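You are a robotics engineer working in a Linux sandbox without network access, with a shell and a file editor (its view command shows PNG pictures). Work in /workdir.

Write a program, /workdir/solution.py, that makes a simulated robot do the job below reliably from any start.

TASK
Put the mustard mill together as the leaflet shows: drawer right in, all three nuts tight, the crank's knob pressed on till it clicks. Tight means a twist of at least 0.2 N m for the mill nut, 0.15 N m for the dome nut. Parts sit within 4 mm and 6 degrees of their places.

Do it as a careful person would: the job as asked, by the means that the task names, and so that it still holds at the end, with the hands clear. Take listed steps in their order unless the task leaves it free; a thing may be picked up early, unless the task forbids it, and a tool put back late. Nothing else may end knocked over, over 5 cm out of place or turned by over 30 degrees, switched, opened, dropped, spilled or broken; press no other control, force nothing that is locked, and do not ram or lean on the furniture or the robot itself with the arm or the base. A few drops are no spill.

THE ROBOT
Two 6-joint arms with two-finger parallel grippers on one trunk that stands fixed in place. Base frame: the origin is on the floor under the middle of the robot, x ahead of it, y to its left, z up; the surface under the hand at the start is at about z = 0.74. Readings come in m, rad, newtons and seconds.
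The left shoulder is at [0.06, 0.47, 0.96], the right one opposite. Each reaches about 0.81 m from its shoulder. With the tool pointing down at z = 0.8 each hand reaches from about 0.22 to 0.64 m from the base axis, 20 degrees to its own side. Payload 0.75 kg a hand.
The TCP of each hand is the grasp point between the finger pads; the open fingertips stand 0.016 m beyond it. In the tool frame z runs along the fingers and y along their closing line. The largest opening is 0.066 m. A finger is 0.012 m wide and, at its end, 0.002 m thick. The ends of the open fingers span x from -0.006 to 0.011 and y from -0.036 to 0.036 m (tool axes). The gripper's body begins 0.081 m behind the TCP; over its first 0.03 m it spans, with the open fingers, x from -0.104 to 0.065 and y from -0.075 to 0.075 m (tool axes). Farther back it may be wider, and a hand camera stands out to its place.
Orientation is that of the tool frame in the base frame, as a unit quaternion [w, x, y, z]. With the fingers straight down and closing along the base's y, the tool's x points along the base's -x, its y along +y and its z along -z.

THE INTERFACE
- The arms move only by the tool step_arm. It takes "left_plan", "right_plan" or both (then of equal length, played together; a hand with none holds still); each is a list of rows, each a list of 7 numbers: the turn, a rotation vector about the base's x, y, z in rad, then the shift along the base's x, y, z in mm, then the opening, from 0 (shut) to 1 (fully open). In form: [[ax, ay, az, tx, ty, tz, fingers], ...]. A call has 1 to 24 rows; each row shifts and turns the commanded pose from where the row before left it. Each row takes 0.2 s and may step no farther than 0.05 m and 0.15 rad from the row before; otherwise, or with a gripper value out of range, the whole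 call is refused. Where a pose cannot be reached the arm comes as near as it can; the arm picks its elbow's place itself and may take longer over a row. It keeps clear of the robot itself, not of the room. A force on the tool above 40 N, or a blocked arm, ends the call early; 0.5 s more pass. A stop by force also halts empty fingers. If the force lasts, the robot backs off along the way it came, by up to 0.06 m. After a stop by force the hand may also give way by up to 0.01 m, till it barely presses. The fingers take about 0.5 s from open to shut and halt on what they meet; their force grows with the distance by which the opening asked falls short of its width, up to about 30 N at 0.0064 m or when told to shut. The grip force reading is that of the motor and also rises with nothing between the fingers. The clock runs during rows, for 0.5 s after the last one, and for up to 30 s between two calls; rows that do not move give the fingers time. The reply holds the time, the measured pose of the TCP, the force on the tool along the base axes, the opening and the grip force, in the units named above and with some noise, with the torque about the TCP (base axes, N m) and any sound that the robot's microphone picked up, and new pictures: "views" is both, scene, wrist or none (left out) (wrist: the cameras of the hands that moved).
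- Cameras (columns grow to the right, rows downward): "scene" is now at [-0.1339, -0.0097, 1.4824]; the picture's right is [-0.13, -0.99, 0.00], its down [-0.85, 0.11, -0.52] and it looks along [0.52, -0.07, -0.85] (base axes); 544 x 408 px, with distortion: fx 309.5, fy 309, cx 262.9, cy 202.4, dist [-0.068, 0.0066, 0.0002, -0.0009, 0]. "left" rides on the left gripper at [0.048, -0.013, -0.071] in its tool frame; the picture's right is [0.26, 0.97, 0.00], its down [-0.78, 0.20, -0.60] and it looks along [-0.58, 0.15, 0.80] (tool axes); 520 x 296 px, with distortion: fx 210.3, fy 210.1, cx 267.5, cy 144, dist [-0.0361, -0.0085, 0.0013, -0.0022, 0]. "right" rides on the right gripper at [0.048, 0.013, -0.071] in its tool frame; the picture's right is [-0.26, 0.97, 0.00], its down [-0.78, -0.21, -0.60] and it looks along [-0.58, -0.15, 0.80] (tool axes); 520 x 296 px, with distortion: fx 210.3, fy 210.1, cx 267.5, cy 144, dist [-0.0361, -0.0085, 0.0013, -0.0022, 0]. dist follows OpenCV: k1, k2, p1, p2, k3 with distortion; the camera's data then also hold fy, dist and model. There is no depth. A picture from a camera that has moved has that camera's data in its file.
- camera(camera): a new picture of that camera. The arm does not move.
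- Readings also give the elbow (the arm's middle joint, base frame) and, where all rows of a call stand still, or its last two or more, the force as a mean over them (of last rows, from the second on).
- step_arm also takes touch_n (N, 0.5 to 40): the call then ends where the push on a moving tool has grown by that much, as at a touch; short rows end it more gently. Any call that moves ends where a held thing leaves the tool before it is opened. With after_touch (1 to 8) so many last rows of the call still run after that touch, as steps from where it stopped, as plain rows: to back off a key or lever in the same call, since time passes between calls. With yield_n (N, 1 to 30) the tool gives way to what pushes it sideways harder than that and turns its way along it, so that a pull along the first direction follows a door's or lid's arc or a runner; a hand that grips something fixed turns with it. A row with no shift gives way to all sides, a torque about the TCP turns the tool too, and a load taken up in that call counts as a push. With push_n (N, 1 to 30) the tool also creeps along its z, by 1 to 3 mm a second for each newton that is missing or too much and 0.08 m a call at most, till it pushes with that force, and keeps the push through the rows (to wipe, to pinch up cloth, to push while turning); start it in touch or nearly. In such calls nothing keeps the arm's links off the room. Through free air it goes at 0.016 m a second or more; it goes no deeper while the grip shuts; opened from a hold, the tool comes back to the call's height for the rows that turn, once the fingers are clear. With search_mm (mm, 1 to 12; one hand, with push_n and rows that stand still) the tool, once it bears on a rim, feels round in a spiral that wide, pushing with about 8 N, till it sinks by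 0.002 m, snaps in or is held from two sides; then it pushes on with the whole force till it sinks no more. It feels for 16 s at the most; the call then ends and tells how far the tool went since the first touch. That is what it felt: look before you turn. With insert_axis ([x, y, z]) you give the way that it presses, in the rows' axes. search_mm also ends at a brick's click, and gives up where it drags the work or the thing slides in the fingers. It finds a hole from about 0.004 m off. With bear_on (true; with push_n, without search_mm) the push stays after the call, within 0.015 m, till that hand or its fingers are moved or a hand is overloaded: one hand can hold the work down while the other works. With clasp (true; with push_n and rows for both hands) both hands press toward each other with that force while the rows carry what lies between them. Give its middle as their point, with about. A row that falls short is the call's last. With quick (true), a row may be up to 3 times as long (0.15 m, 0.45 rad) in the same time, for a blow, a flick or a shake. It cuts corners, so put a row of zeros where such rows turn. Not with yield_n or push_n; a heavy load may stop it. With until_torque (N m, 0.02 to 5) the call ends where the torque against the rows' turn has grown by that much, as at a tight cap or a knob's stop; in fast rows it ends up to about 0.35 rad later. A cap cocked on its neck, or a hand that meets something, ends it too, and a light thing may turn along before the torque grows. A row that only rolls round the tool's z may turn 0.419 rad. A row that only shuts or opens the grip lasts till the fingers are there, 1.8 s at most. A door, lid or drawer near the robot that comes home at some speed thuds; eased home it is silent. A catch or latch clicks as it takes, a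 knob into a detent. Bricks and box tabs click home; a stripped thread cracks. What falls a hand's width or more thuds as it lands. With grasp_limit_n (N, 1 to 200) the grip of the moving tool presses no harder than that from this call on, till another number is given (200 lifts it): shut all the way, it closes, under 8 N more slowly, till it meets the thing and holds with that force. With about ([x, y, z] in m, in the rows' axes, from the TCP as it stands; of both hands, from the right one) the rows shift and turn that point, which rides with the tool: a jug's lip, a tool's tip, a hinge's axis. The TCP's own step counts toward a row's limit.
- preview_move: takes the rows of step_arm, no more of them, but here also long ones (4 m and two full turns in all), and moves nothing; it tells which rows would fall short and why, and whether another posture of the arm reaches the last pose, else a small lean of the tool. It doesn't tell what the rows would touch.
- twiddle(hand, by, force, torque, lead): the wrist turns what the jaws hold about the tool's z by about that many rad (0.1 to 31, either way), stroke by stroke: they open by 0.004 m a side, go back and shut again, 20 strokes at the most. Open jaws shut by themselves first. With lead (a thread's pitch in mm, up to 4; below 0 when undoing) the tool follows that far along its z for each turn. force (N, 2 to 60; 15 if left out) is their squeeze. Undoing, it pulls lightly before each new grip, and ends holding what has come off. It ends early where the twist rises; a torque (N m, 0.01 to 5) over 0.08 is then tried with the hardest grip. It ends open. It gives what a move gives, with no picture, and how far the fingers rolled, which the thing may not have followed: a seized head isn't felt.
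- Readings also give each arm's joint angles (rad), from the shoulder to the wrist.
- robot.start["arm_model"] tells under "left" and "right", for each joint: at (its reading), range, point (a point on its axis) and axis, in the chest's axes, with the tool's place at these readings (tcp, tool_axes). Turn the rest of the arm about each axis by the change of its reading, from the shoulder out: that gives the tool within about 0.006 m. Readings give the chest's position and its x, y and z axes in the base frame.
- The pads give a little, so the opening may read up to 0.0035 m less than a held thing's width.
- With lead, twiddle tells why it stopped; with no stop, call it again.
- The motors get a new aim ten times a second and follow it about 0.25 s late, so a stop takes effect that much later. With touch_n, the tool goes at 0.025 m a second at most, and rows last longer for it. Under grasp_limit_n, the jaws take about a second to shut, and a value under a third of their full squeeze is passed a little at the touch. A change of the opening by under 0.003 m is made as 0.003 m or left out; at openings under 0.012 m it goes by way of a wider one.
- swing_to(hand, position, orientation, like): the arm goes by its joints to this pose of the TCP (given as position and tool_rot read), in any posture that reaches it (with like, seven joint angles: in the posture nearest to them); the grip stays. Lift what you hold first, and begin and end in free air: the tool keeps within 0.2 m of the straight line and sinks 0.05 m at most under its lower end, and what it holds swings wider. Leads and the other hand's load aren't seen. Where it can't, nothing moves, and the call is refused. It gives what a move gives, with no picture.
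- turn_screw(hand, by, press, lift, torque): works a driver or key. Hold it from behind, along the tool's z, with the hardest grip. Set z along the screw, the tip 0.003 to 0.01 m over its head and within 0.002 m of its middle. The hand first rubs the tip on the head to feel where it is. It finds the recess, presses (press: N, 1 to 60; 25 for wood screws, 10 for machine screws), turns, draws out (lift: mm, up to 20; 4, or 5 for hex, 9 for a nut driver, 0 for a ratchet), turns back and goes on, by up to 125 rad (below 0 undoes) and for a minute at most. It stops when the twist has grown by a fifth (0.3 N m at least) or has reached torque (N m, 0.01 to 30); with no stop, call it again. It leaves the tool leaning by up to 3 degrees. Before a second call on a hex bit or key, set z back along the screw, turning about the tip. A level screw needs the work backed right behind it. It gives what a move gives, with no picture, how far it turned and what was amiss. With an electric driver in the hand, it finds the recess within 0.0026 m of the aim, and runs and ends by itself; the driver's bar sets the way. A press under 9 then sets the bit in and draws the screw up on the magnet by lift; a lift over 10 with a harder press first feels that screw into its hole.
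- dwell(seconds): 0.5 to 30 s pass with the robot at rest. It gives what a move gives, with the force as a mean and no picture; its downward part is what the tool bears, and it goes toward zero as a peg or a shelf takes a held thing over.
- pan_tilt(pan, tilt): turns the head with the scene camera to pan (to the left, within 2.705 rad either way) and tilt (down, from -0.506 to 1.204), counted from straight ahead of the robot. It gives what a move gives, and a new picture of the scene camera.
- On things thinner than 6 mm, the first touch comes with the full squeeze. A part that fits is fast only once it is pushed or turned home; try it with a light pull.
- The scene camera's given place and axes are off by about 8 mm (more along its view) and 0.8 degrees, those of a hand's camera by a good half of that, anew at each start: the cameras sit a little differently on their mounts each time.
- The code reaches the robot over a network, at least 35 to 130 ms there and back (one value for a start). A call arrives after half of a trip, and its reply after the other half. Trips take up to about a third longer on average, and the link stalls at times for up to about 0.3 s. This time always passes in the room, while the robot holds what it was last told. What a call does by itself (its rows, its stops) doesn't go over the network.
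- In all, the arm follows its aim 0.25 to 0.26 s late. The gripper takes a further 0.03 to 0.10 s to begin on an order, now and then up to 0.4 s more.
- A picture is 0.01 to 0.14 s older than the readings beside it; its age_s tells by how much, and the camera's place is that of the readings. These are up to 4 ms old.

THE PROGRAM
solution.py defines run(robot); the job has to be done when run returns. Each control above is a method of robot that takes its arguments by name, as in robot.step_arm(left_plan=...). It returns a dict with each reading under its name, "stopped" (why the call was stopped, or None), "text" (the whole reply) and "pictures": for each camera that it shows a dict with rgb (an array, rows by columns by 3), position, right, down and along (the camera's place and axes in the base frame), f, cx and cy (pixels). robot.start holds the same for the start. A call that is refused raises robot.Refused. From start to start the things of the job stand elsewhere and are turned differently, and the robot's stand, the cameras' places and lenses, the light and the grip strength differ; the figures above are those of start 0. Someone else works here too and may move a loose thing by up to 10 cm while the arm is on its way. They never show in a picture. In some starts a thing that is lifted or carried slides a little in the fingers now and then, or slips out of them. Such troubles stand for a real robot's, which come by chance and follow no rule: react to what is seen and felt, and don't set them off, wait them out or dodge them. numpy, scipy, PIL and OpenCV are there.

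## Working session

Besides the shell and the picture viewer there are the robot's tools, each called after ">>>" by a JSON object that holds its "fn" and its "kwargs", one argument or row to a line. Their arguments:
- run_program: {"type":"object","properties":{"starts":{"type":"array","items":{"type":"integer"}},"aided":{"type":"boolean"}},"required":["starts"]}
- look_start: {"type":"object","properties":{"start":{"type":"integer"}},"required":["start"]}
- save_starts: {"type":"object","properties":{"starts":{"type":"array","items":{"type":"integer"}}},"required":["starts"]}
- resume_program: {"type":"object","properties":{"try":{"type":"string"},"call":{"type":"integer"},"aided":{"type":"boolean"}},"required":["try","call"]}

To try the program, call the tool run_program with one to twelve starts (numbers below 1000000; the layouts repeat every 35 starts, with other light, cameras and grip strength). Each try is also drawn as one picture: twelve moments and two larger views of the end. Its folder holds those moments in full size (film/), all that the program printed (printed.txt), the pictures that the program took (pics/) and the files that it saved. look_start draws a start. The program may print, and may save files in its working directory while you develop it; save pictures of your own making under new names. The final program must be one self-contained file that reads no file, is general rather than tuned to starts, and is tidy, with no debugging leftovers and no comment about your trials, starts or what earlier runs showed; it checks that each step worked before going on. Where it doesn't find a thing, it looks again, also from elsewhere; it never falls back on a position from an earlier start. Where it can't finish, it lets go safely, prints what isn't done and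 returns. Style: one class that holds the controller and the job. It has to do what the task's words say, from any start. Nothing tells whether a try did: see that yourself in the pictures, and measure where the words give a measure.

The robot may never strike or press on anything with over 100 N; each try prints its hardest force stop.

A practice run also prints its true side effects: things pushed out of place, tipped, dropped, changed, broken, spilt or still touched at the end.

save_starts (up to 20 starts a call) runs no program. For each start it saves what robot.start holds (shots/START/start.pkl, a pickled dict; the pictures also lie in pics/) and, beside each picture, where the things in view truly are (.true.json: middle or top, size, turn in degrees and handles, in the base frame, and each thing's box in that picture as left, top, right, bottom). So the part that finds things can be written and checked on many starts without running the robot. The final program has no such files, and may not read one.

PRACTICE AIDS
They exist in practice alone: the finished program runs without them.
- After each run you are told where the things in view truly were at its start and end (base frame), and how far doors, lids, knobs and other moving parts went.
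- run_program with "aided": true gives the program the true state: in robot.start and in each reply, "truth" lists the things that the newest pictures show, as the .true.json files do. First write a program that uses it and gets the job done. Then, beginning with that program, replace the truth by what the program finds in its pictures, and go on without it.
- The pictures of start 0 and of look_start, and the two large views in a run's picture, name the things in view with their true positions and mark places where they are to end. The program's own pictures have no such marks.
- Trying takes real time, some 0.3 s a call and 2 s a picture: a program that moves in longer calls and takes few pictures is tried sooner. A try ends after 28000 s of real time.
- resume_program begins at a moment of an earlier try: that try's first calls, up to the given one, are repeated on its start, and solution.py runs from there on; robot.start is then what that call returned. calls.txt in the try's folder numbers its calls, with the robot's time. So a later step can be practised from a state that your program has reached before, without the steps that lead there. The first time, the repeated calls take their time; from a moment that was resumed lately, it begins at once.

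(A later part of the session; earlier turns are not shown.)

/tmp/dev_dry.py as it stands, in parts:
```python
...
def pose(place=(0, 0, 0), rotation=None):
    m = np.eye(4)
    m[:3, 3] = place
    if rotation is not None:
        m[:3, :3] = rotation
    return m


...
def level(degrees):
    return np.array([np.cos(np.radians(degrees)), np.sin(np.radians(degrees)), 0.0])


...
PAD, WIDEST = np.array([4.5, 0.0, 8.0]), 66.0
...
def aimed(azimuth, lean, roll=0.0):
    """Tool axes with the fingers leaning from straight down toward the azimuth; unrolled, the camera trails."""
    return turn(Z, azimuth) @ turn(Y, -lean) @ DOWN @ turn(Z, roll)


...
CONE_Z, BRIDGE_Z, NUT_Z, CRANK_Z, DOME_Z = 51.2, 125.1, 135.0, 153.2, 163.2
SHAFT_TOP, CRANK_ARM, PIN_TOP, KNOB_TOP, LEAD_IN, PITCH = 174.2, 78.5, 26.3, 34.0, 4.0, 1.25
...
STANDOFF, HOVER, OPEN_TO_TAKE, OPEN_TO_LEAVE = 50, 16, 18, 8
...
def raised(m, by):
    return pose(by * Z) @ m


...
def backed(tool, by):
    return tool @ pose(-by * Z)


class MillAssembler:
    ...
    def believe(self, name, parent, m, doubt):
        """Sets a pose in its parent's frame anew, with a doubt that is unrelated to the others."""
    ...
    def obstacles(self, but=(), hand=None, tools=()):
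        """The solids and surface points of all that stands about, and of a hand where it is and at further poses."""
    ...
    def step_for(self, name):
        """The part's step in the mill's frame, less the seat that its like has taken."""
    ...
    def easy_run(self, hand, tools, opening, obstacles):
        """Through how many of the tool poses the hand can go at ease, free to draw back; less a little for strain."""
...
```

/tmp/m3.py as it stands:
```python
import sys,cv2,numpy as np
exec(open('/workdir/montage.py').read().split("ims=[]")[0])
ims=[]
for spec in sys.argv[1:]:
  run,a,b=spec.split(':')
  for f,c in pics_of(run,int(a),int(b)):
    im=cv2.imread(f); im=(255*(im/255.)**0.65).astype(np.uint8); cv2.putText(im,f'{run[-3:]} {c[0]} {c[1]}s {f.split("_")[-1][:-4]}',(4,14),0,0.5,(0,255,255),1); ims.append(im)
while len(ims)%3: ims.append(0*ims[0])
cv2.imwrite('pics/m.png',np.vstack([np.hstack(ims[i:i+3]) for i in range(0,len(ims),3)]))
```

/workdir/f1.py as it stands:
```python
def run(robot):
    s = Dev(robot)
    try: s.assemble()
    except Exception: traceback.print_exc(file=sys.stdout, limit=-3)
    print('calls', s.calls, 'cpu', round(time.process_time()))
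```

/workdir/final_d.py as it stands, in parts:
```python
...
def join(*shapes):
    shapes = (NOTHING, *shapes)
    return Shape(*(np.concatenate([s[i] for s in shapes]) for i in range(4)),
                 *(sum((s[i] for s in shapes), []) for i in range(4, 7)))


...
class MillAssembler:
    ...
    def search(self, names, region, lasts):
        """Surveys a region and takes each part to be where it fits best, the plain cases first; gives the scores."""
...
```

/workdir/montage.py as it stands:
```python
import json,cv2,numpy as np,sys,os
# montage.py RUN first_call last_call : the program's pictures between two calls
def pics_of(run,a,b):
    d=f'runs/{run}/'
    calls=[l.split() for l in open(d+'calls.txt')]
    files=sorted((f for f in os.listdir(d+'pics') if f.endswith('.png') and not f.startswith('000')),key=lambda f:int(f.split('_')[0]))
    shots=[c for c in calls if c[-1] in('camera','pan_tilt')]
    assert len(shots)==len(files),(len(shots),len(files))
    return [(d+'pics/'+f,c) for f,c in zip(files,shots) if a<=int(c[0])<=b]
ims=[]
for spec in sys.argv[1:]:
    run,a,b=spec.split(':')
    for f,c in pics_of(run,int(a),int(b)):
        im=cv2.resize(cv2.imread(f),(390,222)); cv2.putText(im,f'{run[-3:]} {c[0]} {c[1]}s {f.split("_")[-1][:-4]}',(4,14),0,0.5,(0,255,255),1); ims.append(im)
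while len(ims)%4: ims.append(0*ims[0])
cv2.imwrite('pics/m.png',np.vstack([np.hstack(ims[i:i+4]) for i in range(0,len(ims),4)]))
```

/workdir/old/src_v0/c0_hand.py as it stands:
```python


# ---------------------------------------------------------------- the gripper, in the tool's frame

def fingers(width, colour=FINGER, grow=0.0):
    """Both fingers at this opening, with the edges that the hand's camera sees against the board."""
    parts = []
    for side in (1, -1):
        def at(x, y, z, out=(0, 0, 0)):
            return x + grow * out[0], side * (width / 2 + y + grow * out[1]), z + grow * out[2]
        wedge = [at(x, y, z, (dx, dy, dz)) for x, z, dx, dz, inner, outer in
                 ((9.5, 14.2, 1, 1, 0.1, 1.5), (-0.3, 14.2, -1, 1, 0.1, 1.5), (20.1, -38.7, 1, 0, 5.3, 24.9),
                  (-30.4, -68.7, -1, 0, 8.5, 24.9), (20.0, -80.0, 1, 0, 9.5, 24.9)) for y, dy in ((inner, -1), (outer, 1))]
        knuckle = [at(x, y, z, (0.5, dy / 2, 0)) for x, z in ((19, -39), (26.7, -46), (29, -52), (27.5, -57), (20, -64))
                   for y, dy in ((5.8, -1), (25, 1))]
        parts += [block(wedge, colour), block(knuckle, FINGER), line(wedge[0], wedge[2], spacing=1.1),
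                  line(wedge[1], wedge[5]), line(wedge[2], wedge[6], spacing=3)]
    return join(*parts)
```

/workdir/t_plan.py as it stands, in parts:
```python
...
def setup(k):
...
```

View /workdir/pics/m.png

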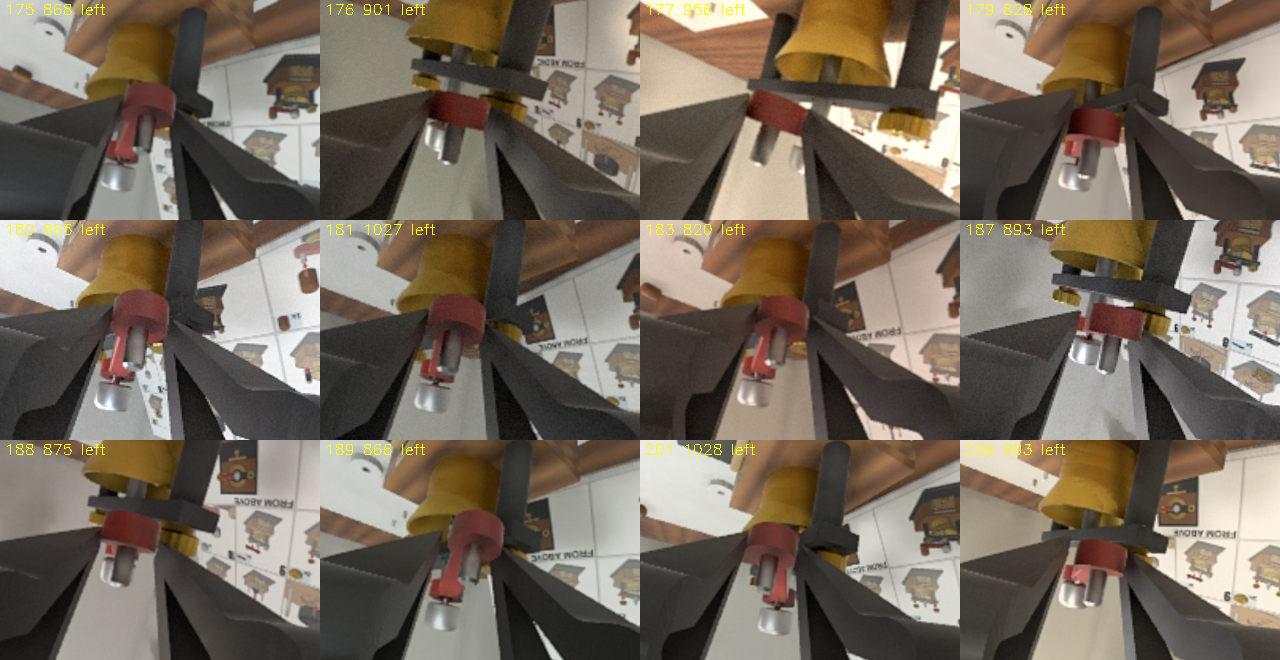

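```bash
cd /workdir; grep -A60 "LEAD" runs/051_start113/log.txt | grep -E "LEAD|STROKE|friction" | head -5 | cut -c1-260; grep -n "def note" -A28 x_dev.py | head -70
```

```text
[982 1690s] LEAD ('left', 70, 0) 8.76801255411726 8
[1004 1729s] friction right 50 90 -5 0.1321413658821018
[1011 1740s] STROKE 0 gap 7.02 [9]  dome nut: true [  0.   1. 179.] yaw 18.0 tilt 0  crank: true [-15.  37. 161.] yaw 112.0 tilt 9 
[1018 1752s] STROKE 95 gap 6.58 [6]  dome nut: true [  1.   1. 178.] yaw -79.0 tilt 1  crank: true [-14.  38. 161.] yaw 112.0 tilt 9 
[1025 1764s] STROKE 190 gap 6.18 [5]  dome nut: true [  1.   1. 178.] yaw -173.0 tilt 1  crank: true [-14.  37. 160.] yaw 112.0 tilt 11 
17:    def note(s, *a, truth=()):
18-        if a[0] == 'TROUBLE': a = (*a, [f'{f.name}:{f.lineno}' for f in traceback.extract_tb(a[1].__traceback__)[1:] if f.name not in ('call',)][:7])
19-        s.say(*a, *[str(s.true(n)).split('|')[0] for n in truth])
20:    def note_finds(s, name, finds):
21-        out = []
22-        for f in sorted(finds, key=lambda f: -f.score):
23-            if all((mismatch(kind_of(name), f.pose, g.pose) > (4, 6)).any() for g in out): out.append(f)
24-        s.say('FINDS', name, ' | '.join(f'{f.score:.2f} {apply(f.pose, kind_of(name).middle).round().astype(int)} t{angle_between(f.pose[:3, 2], Z):.0f} y{heading(f.pose[:3, 0 if f.pose[2, 2] > .9 else 2]):.0f}' for f in out[:3]), '||', str(s.true(name, out[0].pose)).split('|')[0].split(':')[-1] if out else '')
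25-    def call(s, control, **k):
26-        s.calls += 1
27-        r = super().call(control, **k)
28-        extra = {key: v for key, v in r.items() if not key.startswith(('left_', 'right_', 'chest', 'head', 'left joints', 'right joints')) and key not in ('clock', 'text', 'pictures', 'truth', 'taken', 'stops so far') and v}
29-        if extra: s.say('REPLY', extra)
30-        return r
31-    def snap(s, camera):
32-        s.shots += 1
33-        return super().snap(camera)
34-    def measure(s, camera, picture, name, but=()):
35-        out = super().measure(camera, picture, name, but); s._all.append(out[0])
36-        return out
37-    def observe(s, camera, picture, name, but=()):
38-        before = inverse(s.where(camera + ' camera')) @ s.where(name)
39-        around = s.scenery(camera, [name, *s.members(name, but)])
40-        shape = s.shape_of(name, but); s._all = []
41-        ok = super().observe(camera, picture, name, but); f = s._all[0]
42-        if len(s._all) > 1 and s._all[1].match > max(f.match + 0.1, 0.45 if name != 'mill' else 0.6): f = s._all[1]; s.say('JUMP', name, round(s._all[0].match, 2))
43-        mid = pose(kind_of(name).middle if name in s.parts else TOP * Z * (name == 'mill'))
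44-        d = apart(before @ mid, f.view @ mid)
45-        if f.count: s._line.append(f'{name}{"" if ok else "!"} {f.match:.2f}/{f.count:.0f} {d[0]:.1f}mm {d[1]:.1f}d')
46-        sm = visible_edges(picture, moved(shape, f.view), around)
47-        if len(sm.points):
48-            pl, w = edge_candidates(picture, sm, 2)
```

```bash
cd /workdir; cat src/c0_hand.py | head -60; cat src/f_motion.py
```

```text
# ---------------------------------------------------------------- the gripper, in the tool's frame

PAD, WIDEST = np.array([4.5, 0.0, 8.0]), 66.0
FINGER_BEND = ((9.5, 14.2, 0.1, 1.5), (-0.3, 14.2, 0.1, 1.5), (20.1, -38.7, 5.3, 24.9), (-30.4, -68.7, 8.5, 24.9),
               (20.0, -80.0, 9.5, 24.9))
KNUCKLE = ((19, -39, 5.3, 25.5), (27.2, -46, 5.3, 25.5), (29.5, -52, 5.3, 25.5), (28, -57, 5.3, 25.5),
           (20, -64, 5.3, 25.5))


def finger_corners(outline_, width, side, grow=0.0):
    """The outline's points are (x, z, inner y, outer y), with y counted from the pad."""
    return np.array([(x + grow * np.sign(x - PAD[0]), side * (width / 2 + y), z + grow * (z > 0))
                     for x, z, inner, outer in outline_ for y in (inner - grow, outer + grow)])


def fingers(width, colour=FINGER, grow=0.0):
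    """Both fingers at this opening, with the edges that the hand's camera sees."""
    parts = []
    for side in (1, -1):
        wedge = finger_corners(FINGER_BEND, width, side, grow)
        parts += [block(wedge, colour), block(finger_corners(KNUCKLE, width, side), FINGER),
                  line(wedge[0], wedge[2], spacing=1.1), line(wedge[1], wedge[5]), line(wedge[2], wedge[6], spacing=3)]
    return join(*parts)


def solid(corners):
    """A convex obstacle, with its corners as points."""
    corners = np.asarray(corners, float)
    return join(block(corners, FINGER), edges(corners, 0 * corners, 0))


def cuboid(*spans):
    return solid(list(itertools.product(*spans)))


@functools.cache
def gripper(width):
    """All of the hand that could touch something, with a margin round its body."""
    tips = [finger_corners(FINGER_BEND, width, side) for side in (1, -1)]
    return join(*(solid(tip + np.outer(tip[:, 2] > 0, 1.5 * Z)) for tip in tips),
                *(solid(finger_corners(KNUCKLE, width, side)) for side in (1, -1)),
                cuboid((-30, 30), (-80, 80), (-115, -77)), cuboid((25, 68), (-38, 38), (-110, -58)),
                cuboid((-109, -25), (-32, 32), (-125, -77)), cuboid((-42, 42), (-42, 42), (-235, -110)))


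@functools.cache
def hand_skin(width):
    """Points all over the hand."""
    body = gripper(width)
    grid = lattice(*(np.arange(a, b, 7.0) for a, b in zip(body.points.min(0), body.points.max(0))))
    depth = np.min([(planes[:, :3] @ grid.T + planes[:, 3:]).max(0) for planes, _, _ in body.blocks], 0)
    return np.concatenate([body.points, grid[np.abs(depth) < 3.5]])

    # ------------------------------------------------------------ moving

    def joints_to(self, hand, tool, near=PARKED, may_lean=False):
        """The joint readings at which the tool truly has this pose, or if it may lean, the nearest one in reach."""
        tool = inverse(self.where(hand + ' shoulder')) @ tool @ inverse(self.poses[hand])
        joints = joints_for(within_reach(tool, self.tip(hand)) if may_lean else tool, near)
        return None if joints is None else joints - self.arms[hand].offsets

    def take_command(self, hand):
        """Makes the arm's aim known, by sending it to where it is."""
        self.arms[hand].aim = tool_at(self.arms[hand].joints)
        with contextlib.suppress(self.robot.Refused):
            self.call('swing_to', hand=hand, position=self.readings[hand + '_position'],
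                      orientation=self.readings[hand + '_tool_rot'], like=self.readings[hand + '_joint angles'])

    def send(self, hand, aims):
        arm, rows = self.arms[hand], []
        for aim in aims:
            count = int(max(np.divide(apart(aim, arm.aim), (48, 8)))) + 1
            change = np.concatenate([vector_of(aim[:3, :3] @ arm.aim[:3, :3].T), aim[:3, 3] - arm.aim[:3, 3]])
            rows += [[*change / count, arm.opening / WIDEST]] * count
            arm.aim = aim
        for part in np.array_split(np.array(rows), -(-len(rows) // 24)):
            reply = self.call('step_arm', **{hand + '_plan': part.tolist()})
            if reply['stopped'] or 'out of reach' in reply['text']:
                arm.aim = tool_at(arm.joints)
                if not arm.load and 'left the tool' in reply['text']:
                    return  # the fingers slid round a tight nut
                raise RuntimeError(f"the {hand} arm {reply['stopped'] or 'fell short'}")

    def drive(self, hand, path, free=True, force=(0, 0, 0)):
        """Leads the joints along a path, aiming each beyond it by what it sags and sticks, and by what the force takes.

        Slight turns of the aim are left out, as the wrist follows them roughly.
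        Where the arm ends in free air tells its true aim.
        """
        arm, aims = self.arms[hand], [self.arms[hand].aim]
        last, load_kg = arm.joints.copy(), kind_of(arm.load).kg if arm.load else 0
        for joints in path:
            frames = joint_frames(joints)
            wanted = joints + joint_torques(frames, frames[-1][:3, 3], force) / STIFFNESS
            moving = np.abs(wanted - last) > LEAST_TURN
            arm.sides[moving], last[moving] = np.sign(wanted - last)[moving], wanted[moving]
            sag, band = joint_play(frames, load_kg)
            aims.append(tool_at(wanted - sag + arm.sides * band))
            if apart(*aims[-2:])[1] < 0.4:
                aims[-1][:3, :3] = aims[-2][:3, :3]
        self.send(hand, aims[1:])
        if free:
            arm.aim = between(arm.aim, tool_at(arm.joints - sag + arm.sides * band), 0.7)
        elif np.linalg.norm(self.where(hand)[:2, 3]) < 120:
            self.loosen('board', 0.001 * SHOVED)
        if arm.load:
            carry = adjoint(inverse(self.poses[arm.load]))
            self.loosen(arm.load, 0.05 * carry @ GRIPPED @ carry.T)

    def follow(self, hand, tools, **options):
        path = [self.arms[hand].joints]
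        for tool in tools:
            path.append(self.joints_to(hand, tool, path[-1], may_lean=True))
            if path[-1] is None:
                raise RuntimeError(f'the {hand} arm is out of reach')
        self.drive(hand, path[1:], **options)

    def tip(self, hand):
        """The point of the tool's frame that has to be exact: the foot of what it holds, or else the pads' middle."""
        load = self.arms[hand].load
        return self.poses[load][:3, 3] if load else PAD

    def slide(self, hand, tool, pace=8.0, leeway=0.7, **options):
        """Moves the tip straight to where this tool pose has it, about pace a row; skips turns within the leeway."""
        start = self.where(hand)
        if apart(start, tool)[1] < leeway:
            tool = pose(apply(tool, self.tip(hand)) - apply(start, self.tip(hand))) @ start
        count = int(1.3 * max(apart(start, tool)) / pace) + 1
        self.follow(hand, [between(start, tool, np.sin(np.pi / 2 * (i + 1) / count)) for i in range(count)], **options)

    def steer(self, hand, tool, within):
        """Slides to a pose in free air till the tip is within a distance, or one for each axis; asks less each try."""
        for leniency in (0, 0, 0.2, 0.5, 0.9, 1.5, 3, 3):
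            miss = apply(tool, self.tip(hand)) - apply(self.where(hand), self.tip(hand))
            if np.linalg.norm(miss / np.add(within, leniency)) < 1:
                return
            self.slide(hand, tool)
        raise RuntimeError(f'something holds the {hand} hand back')

    def set_opening(self, hand, opening):
        """Sets the fingers, and waits till they are there or have shut on something."""
        arm = self.arms[hand]
        arm.opening = float(np.clip(opening, 0, WIDEST))
        for _ in range(3):
            self.send(hand, [arm.aim])
            wider = self.width(hand) - arm.opening
            if abs(wider) < 2.5 or wider > 0 and self.readings[hand + '_gripper_force'] > 15:
                return

    def grip(self, hand, width):
        """Shuts the fingers; tells whether they hold something of this width."""
        for _ in range(3):
            self.set_opening(hand, 0)
            if self.width(hand) < width + 2.5:
                break
        return -4.5 < self.width(hand) - width < 2.5

    def obstacles(self, but=(), hand=None, tools=()):
        """The solids and surface points of all that stands about, and of a hand where it is and at further poses."""
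        names = [name for name in sorted(self.parts) if name not in but and self.parents[name] != OTHER.get(hand, '')]
        board, trunk = self.where('board'), moved(TRUNK, self.where('base'))
        solids = [bare(MILL), moved(bare(join(FIXTURES, self.leaflet)), board), bare(trunk)]
        solids += [moved(bare(kind_of(name).shape), self.where(name)) for name in names]
        points = [MILL_SKIN, apply(board, FIXTURES_SKIN), apply(board, self.leaflet.points), trunk.points]
        points += [apply(self.where(name), kind_of(name).skin) for name in names]
        for tool in [self.where(hand), *tools] if hand else []:
            solids.append(moved(bare(gripper(round(self.width(hand)))), tool))
            points.append(apply(tool, hand_skin(round(self.width(hand)))))
        return join(*solids), np.concatenate(points)

    def clearance(self, hand, joints, body, obstacles):
        """How far the hand's body and its forearm stay from the ground, and from all else."""
        frames = self.where(hand + ' shoulder') @ np.array(joint_frames(joints + self.arms[hand].offsets))
        tool, (solids, points) = frames[-1] @ self.poses[hand], obstacles
        corners, near = apply(tool, body.points), apply(inverse(tool), points)
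        near = near[(np.abs(near - (-20, 0, -55)) < (130, 100, 200)).all(1)]
        forearm = gap(FOREARM_SOLID, apply(inverse(frames[3]), points[::3]))
        ground = gap(GROUND, apply(inverse(self.where('board')), corners))
        return ground, min(gap(body, near), gap(solids, corners), forearm)

    def route(self, hand, goal):
        """Postures on a clear way to the goal's joints: straight, else drawn back or arched, else roundabout."""
        arm, obstacles = self.arms[hand], self.obstacles(hand=OTHER[hand])
        body = gripper(round(max(arm.opening, self.width(hand))))
        if arm.load:
            points = apply(self.poses[arm.load], kind_of(arm.load).skin)
            spread = unit(np.array(list(itertools.product((-1, 0, 1), repeat=3))))
            body = join(body, solid(points[np.unique((points @ spread.T).argmax(0))]))
        ends = [min(self.clearance(hand, q, body, obstacles)) for q in (arm.joints, goal)]
        chance, arch = np.random.default_rng(0), np.array([0, -1, 0, 0, 0.5, 0])
        for attempt in range(200):
            back, shares = ((0, (0, 1)), (0, (0.3, 0.7)), (60, (0, 1)))[attempt % 3]
            first, last = (drawn_back(q, back) for q in (arm.joints, goal))
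            stops = [first + s * (last - first) + 0.06 * min(attempt // 3, 8) * arch for s in shares]
            if attempt > 26:
                stops = [q + chance.normal(0, (0.2, 0.15, 0.3, 0.2, 0.2, 0.3)) for q in stops]
            way = [arm.joints, first, *stops, last, goal]
            path = joint_path(way, 12.0)
            slope = 2 * np.arange(len(path)) - 1.5
            wanted = np.minimum(np.minimum(ends[0] + slope, ends[1] + slope[::-1]), 20)
            if all((LIMITS[:, 0] < q).all() and (q < LIMITS[:, 1]).all() and q[2] > 0.33 for q in stops) and all(
                    min(self.clearance(hand, path[i], body, obstacles)) > wanted[i]
                    for i in chance.permutation(len(path))):
                return way
        raise RuntimeError(f'the {hand} arm has no clear way')

    def travel(self, hand, tool=None):
        """Takes the hand on a clear way to a tool pose, or to its parking place.

        An arm that falls short just as its wrist passes through straight sets out once more from there.
        """
        goal = PARKED if tool is None else self.joints_to(hand, tool, may_lean=True)
        if tool is None and np.abs(self.arms[hand].joints - PARKED).max() < 0.1:
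            return
        if goal is None:
            raise RuntimeError(f'the {hand} arm is out of reach')
        for last_try in (False, True):
            path = joint_path(self.route(hand, goal), 28.0, eased=True)
            try:
                return self.drive(hand, path[1:])
            except RuntimeError:
                if last_try or self.readings['stopped'] or abs(self.arms[hand].joints[4]) > 0.15:
                    raise
            self.take_command(hand)
```

```bash
cd /workdir; cat > /tmp/st.py <<'E'
import re,glob
for f in sorted(glob.glob('runs/0[45]*/log.txt')):
    rows=[]
    for l in open(f):
        m=re.search(r'STROKE (\d+) gap ([\d.-]+).*dome nut: true \[(.*?)\] yaw ([\d.-]+) tilt (\d+) +crank: true \[(.*?)\] yaw ([\d.-]+) tilt (\d+)',l)
        if m: rows.append((int(m[1]),float(m[2]),float(m[3].split()[2]),int(m[5]),float(m[7]),int(m[8])))
    if len(rows)>8:
        print(f[5:-8],len(rows),'gap',' '.join(f'{r[1]:.1f}' for r in rows[:12]),'| ntilt',max(r[3] for r in rows),'| ctilt',' '.join(str(r[5]) for r in rows[:12]),'| yaw',min(r[4] for r in rows),max(r[4] for r in rows))
E
python3 /tmp/st.py | tail -36
```

```text
041_start39 35 gap 6.7 6.3 6.1 5.9 5.7 5.4 5.2 5.1 4.8 4.7 4.4 4.4 | ntilt 1 | ctilt 9 10 11 12 12 12 13 13 13 12 12 12 | yaw 105.0 113.0
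041_start40 38 gap 6.5 6.2 5.8 5.4 4.9 4.8 4.6 4.4 4.3 4.1 4.1 4.1 | ntilt 1 | ctilt 10 11 12 13 13 13 13 13 12 12 13 12 | yaw 113.0 123.0
041_start44 27 gap 5.9 6.4 6.3 5.9 5.5 5.2 5.0 4.8 4.7 4.5 4.3 4.1 | ntilt 1 | ctilt 12 12 12 12 12 12 12 12 11 11 10 10 | yaw 104.0 116.0
041_start45 32 gap 6.4 6.2 6.0 5.8 5.6 5.2 5.0 4.8 4.6 4.6 4.4 4.1 | ntilt 2 | ctilt 9 11 12 12 12 13 14 13 12 12 12 11 | yaw 100.0 109.0
041_start46 17 gap 7.4 6.8 6.6 6.2 5.8 5.3 4.9 4.5 3.9 3.4 3.1 2.6 | ntilt 1 | ctilt 16 15 14 13 12 12 10 9 7 7 5 3 | yaw 103.0 112.0
041_start47 53 gap 7.0 6.5 6.2 6.0 5.8 5.9 5.6 5.4 5.4 5.3 5.4 5.3 | ntilt 3 | ctilt 90 90 90 90 90 90 90 90 90 90 90 90 | yaw 87.0 87.0
041_start49 32 gap 6.2 6.2 5.8 5.9 5.9 5.8 5.3 5.0 4.8 4.8 4.7 4.4 | ntilt 2 | ctilt 11 12 12 12 12 12 13 12 12 12 12 11 | yaw 115.0 124.0
041_start50 43 gap 5.9 5.6 5.4 5.2 5.0 4.8 4.6 4.6 4.3 4.3 4.2 4.3 | ntilt 1 | ctilt 0 0 0 0 0 0 0 0 0 0 0 0 | yaw 40.0 40.0
041_start55 19 gap 7.1 6.8 6.3 5.9 5.5 5.1 4.7 4.3 4.0 3.5 3.2 2.8 | ntilt 1 | ctilt 15 14 13 13 12 11 10 10 8 7 6 5 | yaw 103.0 115.0
041_start65 38 gap 6.9 6.7 6.5 6.3 6.1 5.9 5.7 5.4 5.2 5.0 4.8 4.7 | ntilt 1 | ctilt 9 10 10 11 12 12 12 12 13 13 12 12 | yaw 104.0 113.0
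049_start101 31 gap 6.2 6.2 6.1 5.9 5.7 5.4 5.4 5.1 4.9 4.6 4.4 4.0 | ntilt 1 | ctilt 7 8 9 9 9 9 10 10 10 9 9 8 | yaw -91.0 178.0
049_start38 29 gap 6.4 6.2 6.0 5.8 5.5 5.1 4.9 4.7 4.5 4.2 4.0 3.9 | ntilt 1 | ctilt 6 8 9 9 9 9 9 9 9 9 9 9 | yaw 106.0 119.0
049_start46 26 gap 6.6 6.6 6.2 5.9 5.7 5.5 5.2 4.9 4.8 4.5 4.3 4.0 | ntilt 1 | ctilt 9 11 12 12 12 13 12 12 11 11 10 9 | yaw 99.0 114.0
049_start47 17 gap 6.8 6.6 6.3 5.8 5.5 5.1 4.7 4.4 4.0 3.6 3.4 3.0 | ntilt 2 | ctilt 12 13 13 13 12 11 10 9 8 7 6 5 | yaw 104.0 115.0
049_start48 25 gap 7.2 6.5 6.1 5.8 5.5 5.1 4.8 4.6 4.2 4.0 3.8 3.7 | ntilt 1 | ctilt 7 9 10 9 10 9 10 9 10 9 9 9 | yaw 100.0 121.0
049_start50 28 gap 6.7 6.3 5.9 5.5 5.2 5.1 4.8 4.6 4.3 4.1 3.9 3.7 | ntilt 1 | ctilt 11 11 11 11 12 13 12 12 11 11 11 10 | yaw 100.0 113.0
049_start72 26 gap 6.3 6.3 6.0 5.5 5.3 5.0 4.8 4.7 4.4 4.0 3.8 3.5 | ntilt 1 | ctilt 3 7 8 9 10 9 10 9 10 9 10 9 | yaw 105.0 118.0
049_start76 17 gap 6.8 6.6 6.2 6.0 5.6 5.2 4.8 4.5 4.0 3.6 3.3 2.9 | ntilt 1 | ctilt 9 9 11 12 12 11 10 8 7 5 5 3 | yaw 98.0 112.0
049_start79 37 gap 6.6 6.4 6.2 5.9 5.7 5.5 5.2 5.2 5.0 4.8 4.6 4.4 | ntilt 2 | ctilt 8 10 9 9 9 9 9 9 9 9 10 9 | yaw 108.0 119.0
049_start86 21 gap 8.1 7.4 6.9 6.6 6.2 5.7 5.5 5.1 4.8 4.6 4.3 3.9 | ntilt 1 | ctilt 9 9 10 12 12 12 11 10 9 8 7 6 | yaw 100.0 116.0
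049_start96 32 gap 6.7 6.5 6.2 5.9 5.6 5.4 5.2 5.0 4.8 4.6 4.3 4.1 | ntilt 1 | ctilt 6 7 9 9 9 10 9 9 10 9 9 10 | yaw 108.0 121.0
051_start105 27 gap 6.5 6.2 5.8 5.7 5.5 5.3 5.0 4.7 4.4 4.2 4.0 3.7 | ntilt 1 | ctilt 9 9 10 10 10 9 10 10 10 9 9 10 | yaw 108.0 117.0
051_start109 26 gap 6.6 6.7 6.4 6.3 6.0 5.5 5.3 5.0 4.7 4.4 4.1 4.0 | ntilt 1 | ctilt 9 9 10 11 12 12 12 12 12 11 10 9 | yaw 102.0 115.0
051_start110 42 gap 6.5 6.5 6.2 5.9 5.8 5.6 5.4 5.1 5.0 4.8 4.8 4.6 | ntilt 1 | ctilt 6 8 9 9 9 9 9 9 9 9 9 9 | yaw 108.0 119.0
051_start112 22 gap 6.4 6.5 6.1 5.8 5.6 5.2 4.8 4.6 4.4 3.8 3.6 3.3 | ntilt 2 | ctilt 9 11 12 12 12 11 11 11 10 8 8 6 | yaw 103.0 114.0
051_start113 27 gap 7.0 6.6 6.2 5.9 5.6 5.4 5.2 4.9 4.7 4.5 4.3 4.2 | ntilt 1 | ctilt 9 9 11 12 12 12 12 12 11 11 10 9 | yaw 104.0 112.0
051_start115 30 gap 6.4 6.2 6.0 5.7 5.3 5.0 4.8 4.7 4.3 4.4 4.0 3.8 | ntilt 1 | ctilt 10 11 12 12 12 13 13 12 12 11 10 9 | yaw 108.0 118.0
051_start119 28 gap 6.3 6.3 6.0 5.8 5.6 5.5 5.2 4.9 4.7 4.5 4.2 4.0 | ntilt 1 | ctilt 7 9 9 10 9 10 10 10 9 10 10 10 | yaw 107.0 116.0
051_start122 36 gap 6.4 6.4 5.7 5.6 5.8 5.7 5.5 5.3 5.1 4.9 4.8 4.6 | ntilt 1 | ctilt 10 10 9 10 10 10 9 10 10 10 10 10 | yaw 106.0 119.0
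051_start123 30 gap 6.4 6.3 6.1 5.7 5.4 5.0 4.7 4.4 4.2 4.0 3.8 3.6 | ntilt 1 | ctilt 9 10 12 12 12 12 12 12 11 11 11 10 | yaw 103.0 116.0
051_start124 38 gap 6.3 6.4 6.2 6.0 6.0 5.8 5.5 5.3 5.2 5.1 5.0 4.8 | ntilt 1 | ctilt 12 12 13 13 14 14 14 14 13 13 13 12 | yaw 108.0 118.0
051_start125 17 gap 7.4 6.9 6.5 6.2 5.7 5.3 4.9 4.5 4.2 3.8 3.4 2.9 | ntilt 1 | ctilt 8 9 9 9 9 9 9 8 7 6 5 3 | yaw 103.0 116.0
051_start71 34 gap 6.7 6.3 6.0 5.9 5.6 5.5 5.4 5.2 5.0 4.8 4.6 4.3 | ntilt 1 | ctilt 6 11 10 10 10 10 10 10 10 10 9 10 | yaw 106.0 117.0
```

```bash
cd /workdir; cat t_crank.py; for f in runs/049_*/log.txt runs/051_*/log.txt; do echo $f $(grep LEAD $f | sed 's/.*LEAD//' | cut -c1-28 | tr '\n' ';'); done; cat mk.sh; nproc
```

```text
import sys; ks=list(map(int,sys.argv[2:])); top=int(sys.argv[1]); sys.argv[0]='y'; exec(open('/workdir/t_plan.py').read())
STEPS['crank']=STEPS['crank']._replace(seats=[pose(CRANK_Z * Z, turn(Z, a)) for a in range(110, top+1, 10)])
for k in ks:
    s=setup(k); out=[]
    for n in ('drawer','ring','cone','hopper','pillar 1','pillar 2','bridge','mill nut 1','mill nut 2'):
        m=s.step_for(n).seats[0]
        if 'nut' in n: m=raised(m,NUT_Z-m[2,3])
        s.believe(n,None,m,np.eye(6)); s.fitted.append(n)
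    t0=time.time()
    for i in range(3):
        c=s.plan('crank'); h=KINDS['crank'].holds[c.number]; p=apply(h.tool,PAD); T=c.seat@h.tool
        ob=s.obstacles(but=['crank'])
        tk=s.takings('crank',s.where('crank'),ob,[(c.hand,c.number)]).get((c.hand,c.number),[np.nan])[0]
        ext=[strain(s.joints_to(c.hand,c.seat@pose(rotation=turn(Z,a))@h.tool)) for a in (-32,0,32)]
        out.append(f'{c.name[:2]} {c.hand[0]} {c.step.on} {c.cost:.1f} (take {tk:.1f}) hold {p.round(0)} az{heading(h.tool[:3,1])-90:.0f} lean{angle_between(h.tool[:3,2],-Z):.0f} seat {heading(c.seat[:3,0]):.0f} '+(str(np.round(ext,1)) if c.step.on=='mill' else ''))
        s.believe(c.name,None,c.seat,np.eye(6))
        if c.step.on=='mill': break
    print(k,s.axis[:2].astype(int),' | '.join(out),f'{time.time()-t0:.0f}s',flush=True)
runs/049_start101/log.txt ('left', 58, 30) 3.52545114; ('left', 45, 15) 10.7013713; ('right', 45, -15) 17.71234; ('right', 70, -15) 15.70962; ('right', 58, 0) 3.87849766;
runs/049_start38/log.txt ('left', 45, 15) 5.64454708; ('left', 45, 0) 19.78172717; ('right', 45, -30) 17.60565; ('right', 70, 30) 15.649372; ('right', 70, 30) 15.647271; ('right', 45, 0) 8.75631504;
runs/049_start46/log.txt ('left', 45, 0) 10.67701390; ('left', 45, 0) 17.76660285; ('right', 45, -30) 18.59825; ('right', 45, -15) 16.70943; ('right', 70, -15) 15.73259;
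runs/049_start47/log.txt ('left', 70, 0) 3.722219838; ('left', 45, 0) 17.76490598; ('right', 45, -30) 19.60685; ('right', 45, 0) 10.7334640;
runs/049_start48/log.txt ('left', 70, 15) 4.68976409; ('left', 45, 15) 17.7081815; ('right', 45, -15) 15.70808; ('right', 70, 0) 14.7329883;
runs/049_start50/log.txt ('left', 70, 0) 7.755392220; ('left', 45, 0) 21.77939005; ('right', 45, 0) 23.7274140;
runs/049_start71/log.txt
runs/049_start72/log.txt ('left', 45, 0) 5.703803576; ('left', 45, 0) 14.79583110; ('right', 45, -30) 19.60115; ('right', 45, -30) 17.61775; ('right', 70, 30) 16.660624; ('right', 45, 0) 9.74241808; ('right', 45, 0) 9.74363838;
runs/049_start76/log.txt ('left', 70, 0) 7.746501697; ('left', 45, 0) 17.77465498; ('right', 45, -30) 18.58802; ('right', 70, -15) 10.72906; ('right', 70, -15) 10.72806;
runs/049_start79/log.txt ('left', 45, 0) 3.749124258; ('left', 45, -15) 21.697947; ('right', 45, 0) 21.7032856; ('right', 58, 0) 2.82145326;
runs/049_start86/log.txt ('left', 58, 0) 3.633653673; ('left', 58, 15) 11.8232481; ('right', 45, -15) 19.71154; ('right', 70, -15) 15.73026;
runs/049_start96/log.txt ('left', 58, 0) 4.750366789; ('left', 45, 0) 2.730821271; ('left', 45, -15) 18.695680; ('right', 45, 0) 25.6948571;
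runs/051_start105/log.txt ('left', 45, 0) 2.743691947; ('left', 45, 0) 18.77802987; ('right', 45, -30) 17.58087; ('right', 45, 0) 8.75964229;
runs/051_start109/log.txt ('left', 70, 0) 10.74958211; ('left', 45, 0) 21.76151690; ('right', 45, 0) 22.7169144;
runs/051_start110/log.txt ('left', 45, 15) 5.65163776; ('left', 45, 0) 19.77564524; ('right', 45, 0) 23.7185754;
runs/051_start112/log.txt ('left', 70, 0) 9.789390340; ('left', 45, 0) 22.75734784; ('right', 45, 0) 21.7018133;
runs/051_start113/log.txt ('left', 70, 0) 8.768012554; ('left', 45, 0) 21.76447287; ('right', 45, 0) 22.7115379;
runs/051_start115/log.txt ('left', 70, 0) 8.729647861; ('left', 45, 0) 3.752342439; ('left', 45, 0) 19.78772108; ('right', 45, 0) 23.7135096;
runs/051_start119/log.txt ('left', 70, 15) 4.67033837; ('left', 45, 0) 21.76538720; ('right', 45, 0) 22.7119158;
runs/051_start122/log.txt ('left', 70, 0) 10.74973016; ('left', 45, 15) 5.64457756; ('left', 45, 0) 19.77762925; ('right', 45, 0) 23.6985368;
runs/051_start123/log.txt ('left', 70, 0) 4.765510229; ('left', 70, 15) 4.68467818; ('left', 45, 0) 2.733096812; ('left', 45, 0) 19.77534003; ('right', 45, 0) 23.6984346;
runs/051_start124/log.txt ('left', 45, 0) 3.747412439; ('left', 45, 0) 21.77143155; ('right', 45, 0) 23.6964156; ('right', 58, 0) 2.83329203;
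runs/051_start125/log.txt ('left', 70, 15) 4.61965263; ('right', 45, 15) 23.685578; ('right', 70, 15) 12.738628; ('right', 45, 0) 9.72434853;
runs/051_start71/log.txt ('left', 45, 15) 5.63703475; ('left', 45, 0) 20.75392508; ('right', 45, 0) 22.7169328;
cat src/[a-k]*_*.py x_dev.py $1 > solution.py; python3 lint.py solution.py
2
```

```bash
cd /workdir; cat t_plan.py | head -30; cat > t_fork.py <<'E'
import sys; depth=float(sys.argv[1]); ks=list(map(int,sys.argv[2:])); sys.argv[0]='y'; exec(open('/workdir/t_plan.py').read())
for k in ks:
    s=setup(k); out=[]
    for n in ('drawer','ring','cone','hopper','pillar 1','pillar 2','bridge','mill nut 1','mill nut 2','crank','dome nut'):
        m=s.step_for(n).seats[0]
        if 'mill nut' in n: m=raised(m,NUT_Z-m[2,3])
        s.believe(n,None,m,np.eye(6)); s.fitted.append(n)
    ob=s.obstacles(but=['crank','knob'])
    def tool(azimuth, lean, skew):
        end = CRANK_ARM * level(azimuth) + (CRANK_Z -1) * Z
        return backed(pose(end, aimed(azimuth + 180 + skew, lean)) @ pose(-PAD), -depth+abs(skew)*(depth-5)/30)
    for a in (100,110,116,125,140):
        way=np.linspace(a,116,int(abs(116-a)/4)+2)
        runs={(lean,skew): s.easy_run('left',[backed(tool(way[0],lean,skew),STANDOFF)]+[tool(z,lean,skew) for z in way],40,ob)-abs(skew)/200-abs(lean-58)/100 for lean in (45,58,70) for skew in (-30,-15,0,15,30)}
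        b=max(runs,key=runs.get); z=max((r for r in runs if r[1]==0),key=runs.get)
        out.append(f'{a}:{b} {round(runs[b]-.6)}/{len(way)}'+(f' [{z[0]} {round(runs[z]-.6)}]' if b[1] else ''))
    print(k,s.axis[:2].astype(int),' '.join(out),flush=True)
E
cat src/[a-k]*_*.py x_dev.py f1.py > /tmp/dev_dry.py; (BUILD=/tmp/dev_dry.py OMP_NUM_THREADS=1 python3 t_fork.py 9 $(seq 0 17) > /tmp/fa.txt &  BUILD=/tmp/dev_dry.py OMP_NUM_THREADS=1 python3 t_fork.py 9 $(seq 18 34) > /tmp/fb.txt; wait); cat /tmp/fa.txt /tmp/fb.txt
```

```text
import sys,pickle,time,glob,json
exec(open(__import__('os').environ.get('BUILD','/workdir/solution.py')).read().replace("open('log.txt', 'w')","open('/dev/null','w')"))
class R: pass
def setup(k):
    r=R(); r.start=pickle.load(open(f'shots/{k}/start.pkl','rb'))
    T=json.load(open(glob.glob(f'shots/{k}/pics/*scene.true.json')[0])); T=T if isinstance(T,list) else T['things']
    r.start['truth']=T; s=Dev(r); s.believe('base','board',pose(-s.axis),np.eye(6))
    for o in T:
        c=np.array(o['centre'])*1000-s.axis
        if 'leaflet' in o['name']: s.leaflet=moved(LEAFLET,pose(c*(1,1,0),turn(Z,o['yaw']+90)))
        if o['name'] not in TRUTH_NAMES: continue
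        name=TRUTH_NAMES[o['name']]
        if name in ('pillar','mill nut'): name+=' 2' if name+' 1' in s.parts else ' 1'
        Rm=turn(Z,o['yaw']+(90 if name in ('drawer','bridge') else 0)); opts=[Rm]; K=kind_of(name)
        if o['tilt']>30: opts=[Rm@turn(X,o['tilt'])]
        elif o['tilt']: opts=[Rm@turn(a,g*o['tilt']) for a in (Y,X) for g in (-1,1)]
        gs=[pose(c,q)@pose(-K.middle) for q in opts]
        s.parts.add(name); s.believe(name,'board',max(gs,key=lambda g:min(apply(g,K.skin)[:,2].min(),gap(FIXTURES,apply(g,K.skin)))),np.eye(6))
    for h in HANDS: s.arms[h].joints=PARKED.copy(); s.poses[h+' joints']=tool_at(PARKED)
    return s
if sys.argv[0].endswith('t_plan.py'):
  for k in map(int,sys.argv[1:]):
    s=setup(k); out=[]; t0=time.time()
    for sort in STEPS:
        for i in range(7):
            names=[n for n in PARTS if sort_of(n)==sort and n not in s.fitted and n in s.parts]
            if not names: break
            c=cheapest(s.plan(n) for n in names)
            if not c: out.append(sort+':NONE'); name=names[0]; m=s.step_for(name).seats[0]; fin=True
            else:
0 [510 -67] 100:(70, 15) 6/6 [58 0] 110:(70, 15) 3/3 [58 0] 116:(45, 0) 2/2 125:(45, 0) 4/4 140:(45, 0) 8/8
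1 [560 -17] 100:(45, 15) 6/6 [58 0] 110:(70, 15) 3/3 [58 0] 116:(45, 0) 2/2 125:(45, 0) 4/4 140:(45, 0) 8/8
2 [ 510 -117] 100:(45, 15) 6/6 [58 0] 110:(45, 15) 3/3 [58 0] 116:(45, 0) 2/2 125:(45, 0) 4/4 140:(45, 0) 8/8
3 [510 -67] 100:(70, 15) 6/6 [58 0] 110:(70, 15) 3/3 [58 0] 116:(45, 0) 2/2 125:(45, 0) 4/4 140:(45, 0) 8/8
4 [560 -17] 100:(45, 15) 6/6 [58 0] 110:(70, 15) 3/3 [58 0] 116:(45, 0) 2/2 125:(45, 0) 4/4 140:(45, 0) 8/8
5 [560 -17] 100:(45, 15) 6/6 [58 0] 110:(70, 15) 3/3 [58 0] 116:(45, 0) 2/2 125:(45, 0) 4/4 140:(45, 0) 8/8
6 [ 460 -117] 100:(70, 15) 6/6 [58 0] 110:(70, 15) 3/3 [58 0] 116:(45, 0) 2/2 125:(45, 0) 4/4 140:(45, 0) 8/8
7 [510 -17] 100:(70, 30) 6/6 [58 0] 110:(70, 15) 3/3 [58 0] 116:(45, 0) 2/2 125:(70, 15) 4/4 [45 4] 140:(45, 0) 8/8
8 [560 -17] 100:(45, 15) 6/6 [58 0] 110:(70, 15) 3/3 [58 0] 116:(45, 0) 2/2 125:(45, 0) 4/4 140:(45, 0) 8/8
9 [560 -17] 100:(45, 15) 6/6 [58 0] 110:(70, 15) 3/3 [58 0] 116:(45, 0) 2/2 125:(45, 0) 4/4 140:(45, 0) 8/8
10 [560 -17] 100:(45, 15) 6/6 [58 0] 110:(70, 15) 3/3 [58 0] 116:(45, 0) 2/2 125:(45, 0) 4/4 140:(45, 0) 8/8
11 [ 510 -117] 100:(45, 15) 6/6 [58 0] 110:(45, 15) 3/3 [58 0] 116:(45, 0) 2/2 125:(45, 0) 4/4 140:(45, 0) 8/8
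12 [ 510 -117] 100:(45, 15) 6/6 [58 0] 110:(45, 15) 3/3 [58 0] 116:(45, 0) 2/2 125:(45, 0) 4/4 140:(45, 0) 8/8
13 [510 -67] 100:(70, 15) 6/6 [58 0] 110:(70, 15) 3/3 [58 0] 116:(45, 0) 2/2 125:(45, 0) 4/4 140:(45, 0) 8/8
14 [560 -17] 100:(45, 15) 6/6 [58 0] 110:(70, 15) 3/3 [58 0] 116:(45, 0) 2/2 125:(45, 0) 4/4 140:(45, 0) 8/8
15 [560 -17] 100:(45, 15) 6/6 [58 0] 110:(70, 15) 3/3 [58 0] 116:(45, 0) 2/2 125:(45, 0) 4/4 140:(45, 0) 8/8
16 [ 510 -167] 100:(45, 15) 6/6 [58 0] 110:(58, 30) 3/3 [58 0] 116:(45, 0) 2/2 125:(45, 0) 4/4 140:(45, 0) 8/8
17 [560 -17] 100:(45, 15) 6/6 [58 0] 110:(70, 15) 3/3 [58 0] 116:(45, 0) 2/2 125:(45, 0) 4/4 140:(45, 0) 8/8
18 [560 -17] 100:(45, 15) 6/6 [58 0] 110:(70, 15) 3/3 [58 0] 116:(45, 0) 2/2 125:(45, 0) 4/4 140:(45, 0) 8/8
19 [560 -17] 100:(45, 15) 6/6 [58 0] 110:(70, 15) 3/3 [58 0] 116:(45, 0) 2/2 125:(45, 0) 4/4 140:(45, 0) 8/8
20 [ 410 -167] 100:(45, 15) 6/6 [58 0] 110:(45, 15) 3/3 [58 0] 116:(45, 0) 2/2 125:(45, 0) 4/4 140:(45, 0) 8/8
21 [560 -17] 100:(45, 15) 6/6 [58 0] 110:(70, 15) 3/3 [58 0] 116:(45, 0) 2/2 125:(45, 0) 4/4 140:(45, 0) 8/8
22 [560 -17] 100:(45, 15) 6/6 [58 0] 110:(70, 15) 3/3 [58 0] 116:(45, 0) 2/2 125:(45, 0) 4/4 140:(45, 0) 8/8
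23 [560 -17] 100:(45, 15) 6/6 [58 0] 110:(70, 15) 3/3 [58 0] 116:(45, 0) 2/2 125:(45, 0) 4/4 140:(45, 0) 8/8
24 [510 -67] 100:(70, 15) 6/6 [58 0] 110:(70, 15) 3/3 [58 0] 116:(45, 0) 2/2 125:(45, 0) 4/4 140:(45, 0) 8/8
25 [560 -17] 100:(45, 15) 6/6 [58 0] 110:(70, 15) 3/3 [58 0] 116:(45, 0) 2/2 125:(45, 0) 4/4 140:(45, 0) 8/8
26 [560 -67] 100:(45, 15) 6/6 [58 0] 110:(45, 15) 3/3 [58 0] 116:(45, 0) 2/2 125:(45, 0) 4/4 140:(45, 0) 8/8
27 [560 -17] 100:(45, 15) 6/6 [58 0] 110:(70, 15) 3/3 [58 0] 116:(45, 0) 2/2 125:(45, 0) 4/4 140:(45, 0) 8/8
28 [560 -17] 100:(45, 15) 6/6 [58 0] 110:(70, 15) 3/3 [58 0] 116:(45, 0) 2/2 125:(45, 0) 4/4 140:(45, 0) 8/8
29 [560 -67] 100:(45, 15) 6/6 [58 0] 110:(45, 15) 3/3 [58 0] 116:(45, 0) 2/2 125:(45, 0) 4/4 140:(45, 0) 8/8
30 [560 -17] 100:(45, 15) 6/6 [58 0] 110:(70, 15) 3/3 [58 0] 116:(45, 0) 2/2 125:(45, 0) 4/4 140:(45, 0) 8/8
31 [ 510 -167] 100:(45, 15) 6/6 [58 0] 110:(58, 30) 3/3 [58 0] 116:(45, 0) 2/2 125:(45, 0) 4/4 140:(45, 0) 8/8
32 [460 -17] 100:(70, 15) 6/6 [58 0] 110:(70, 15) 3/3 [58 0] 116:(70, 15) 2/2 [45 2] 125:(70, 15) 4/4 [45 4] 140:(45, 30) 8/8 [70 7]
33 [560 -17] 100:(45, 15) 6/6 [58 0] 110:(70, 15) 3/3 [58 0] 116:(45, 0) 2/2 125:(45, 0) 4/4 140:(45, 0) 8/8
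34 [560 -17] 100:(45, 15) 6/6 [58 0] 110:(70, 15) 3/3 [58 0] 116:(45, 0) 2/2 125:(45, 0) 4/4 140:(45, 0) 8/8
```

```bash
cd /workdir; python3 /tmp/m3.py 058_start187:893:895 058_start187:915:930 058_start177:968:976;  grep STROKE runs/049_start101/log.txt | grep crank | sed 's/.*STROKE//; s/dome nut: true//' | cut -c1-130 | sed -n '1,31p'
```

```text
 0 gap 6.15 [-7]   [  1.  -2. 179.] yaw -174.0 tilt 1  crank: true [-16.  34. 163.] yaw 115.0 tilt 7 
 95 gap 6.25 [-8]   [  2.  -1. 179.] yaw 93.0 tilt 1  crank: true [-16.  34. 162.] yaw 116.0 tilt 8 
 190 gap 6.08 [-17]   [  1.  -1. 178.] yaw -2.0 tilt 1  crank: true [-16.  34. 162.] yaw 116.0 tilt 9 
 285 gap 5.89 [-1]   [  2.   0. 178.] yaw -98.0 tilt 1  crank: true [-16.  35. 162.] yaw 116.0 tilt 9 
 380 gap 5.74 [-9]   [  2.  -1. 178.] yaw 166.0 tilt 0  crank: true [-16.  35. 162.] yaw 116.0 tilt 9 
 475 gap 5.44 [-11]   [  2.   0. 178.] yaw 72.0 tilt 1  crank: true [-16.  35. 162.] yaw 116.0 tilt 9 
 570 gap 5.38 [-13]   [  1.  -1. 177.] yaw -21.0 tilt 0  crank: true [-17.  34. 161.] yaw 116.0 tilt 10 
 665 gap 5.11 [-14]   [  2.   0. 177.] yaw -115.0 tilt 1  crank: true [-16.  35. 161.] yaw 116.0 tilt 10 
 760 gap 4.92 [-7]   [  1.  -1. 177.] yaw 150.0 tilt 0  crank: true [-17.  35. 161.] yaw 116.0 tilt 10 
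 855 gap 4.59 [-4]   [  2.   0. 176.] yaw 54.0 tilt 1  crank: true [-16.  35. 161.] yaw 116.0 tilt 9 
 950 gap 4.40 [-8]   [  2.  -1. 176.] yaw -43.0 tilt 0  crank: true [-16.  35. 161.] yaw 116.0 tilt 9 
 1045 gap 4.05 [-8]   [  2.   0. 176.] yaw -138.0 tilt 1  crank: true [-15.  35. 162.] yaw 115.0 tilt 8 
 1140 gap 3.86 [-9]   [  2.  -1. 176.] yaw 132.0 tilt 0  crank: true [-15.  35. 162.] yaw 115.0 tilt 7 
 1235 gap 3.65 [-8]   [  2.   0. 175.] yaw 43.0 tilt 0  crank: true [-15.  35. 162.] yaw 115.0 tilt 7 
 1330 gap 3.31 [-8]   [  1.   0. 175.] yaw -49.0 tilt 1  crank: true [-16.  35. 163.] yaw 115.0 tilt 6 
 1425 gap 3.09 [-9]   [  1.   0. 175.] yaw -144.0 tilt 0  crank: true [-16.  35. 163.] yaw 116.0 tilt 6 
 1520 gap 2.85 [-6]   [  2.   0. 175.] yaw 122.0 tilt 1  crank: true [-15.  35. 163.] yaw 116.0 tilt 5 
 1615 gap 2.55 [-4]   [  1.   0. 174.] yaw 26.0 tilt 0  crank: true [-16.  35. 164.] yaw 116.0 tilt 4 
 1710 gap 2.27 [-5]   [  2.   0. 174.] yaw -71.0 tilt 1  crank: true [-15.  35. 164.] yaw 116.0 tilt 3 
 1805 gap 1.98 [-6]   [  1.   0. 174.] yaw -166.0 tilt 0  crank: true [-16.  35. 164.] yaw 115.0 tilt 3 
 1900 gap 1.75 [-8]   [  1.   0. 174.] yaw 103.0 tilt 1  crank: true [-16.  35. 165.] yaw 115.0 tilt 2 
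 1995 gap 1.44 [-9]   [  2.   1. 173.] yaw 12.0 tilt 1  crank: true [-15.  35. 166.] yaw 115.0 tilt 1 
 2090 gap 1.17 [-21]   [  2.   1. 173.] yaw -82.0 tilt 1  crank: true [-15.  35. 166.] yaw 115.0 tilt 1 
 2185 gap 0.96 [ 7 29]   [  0.   0. 173.] yaw -101.0 tilt 0  crank: true [-14.  35. 166.] yaw 111.0 tilt 0 
 2205 gap 0.93 [26 33 39]   [  0.  -1. 173.] yaw -126.0 tilt 0  crank: true [ -6.  37. 166.] yaw 98.0 tilt 0 
 2235 gap 0.97 [  9   9   7   9  11  -2   2   1 -14  -7]   [  1.  -1. 173.] yaw 138.0 tilt 0  crank: true [ 39.   1. 166.] yaw 3.0
 2330 gap 0.81 [  6  11   8  12  10   4   6  -4 -11 -13]   [  1.   0. 173.] yaw 44.0 tilt 0  crank: true [  1. -39. 166.] yaw -91.
 2425 gap 1.00 [-5]   [  1.   0. 173.] yaw -47.0 tilt 0  crank: true [-38.   2. 166.] yaw 178.0 tilt 0 
 2520 gap 0.91 [12  9 13 16 31]   [  0.  -1. 173.] yaw -91.0 tilt 0  crank: true [-29.  24. 166.] yaw 140.0 tilt 0 
 2570 gap 0.96 [34 37 17 35]   [  0.  -2. 173.] yaw -108.0 tilt 1  crank: true [-28.  26. 166.] yaw 135.0 tilt 1 
 2610 gap 1.09 [38 41 42 56 39]   [  0.  -2. 173.] yaw -140.0 tilt 1  crank: true [-24.  28. 166.] yaw 128.0 tilt 1 
```

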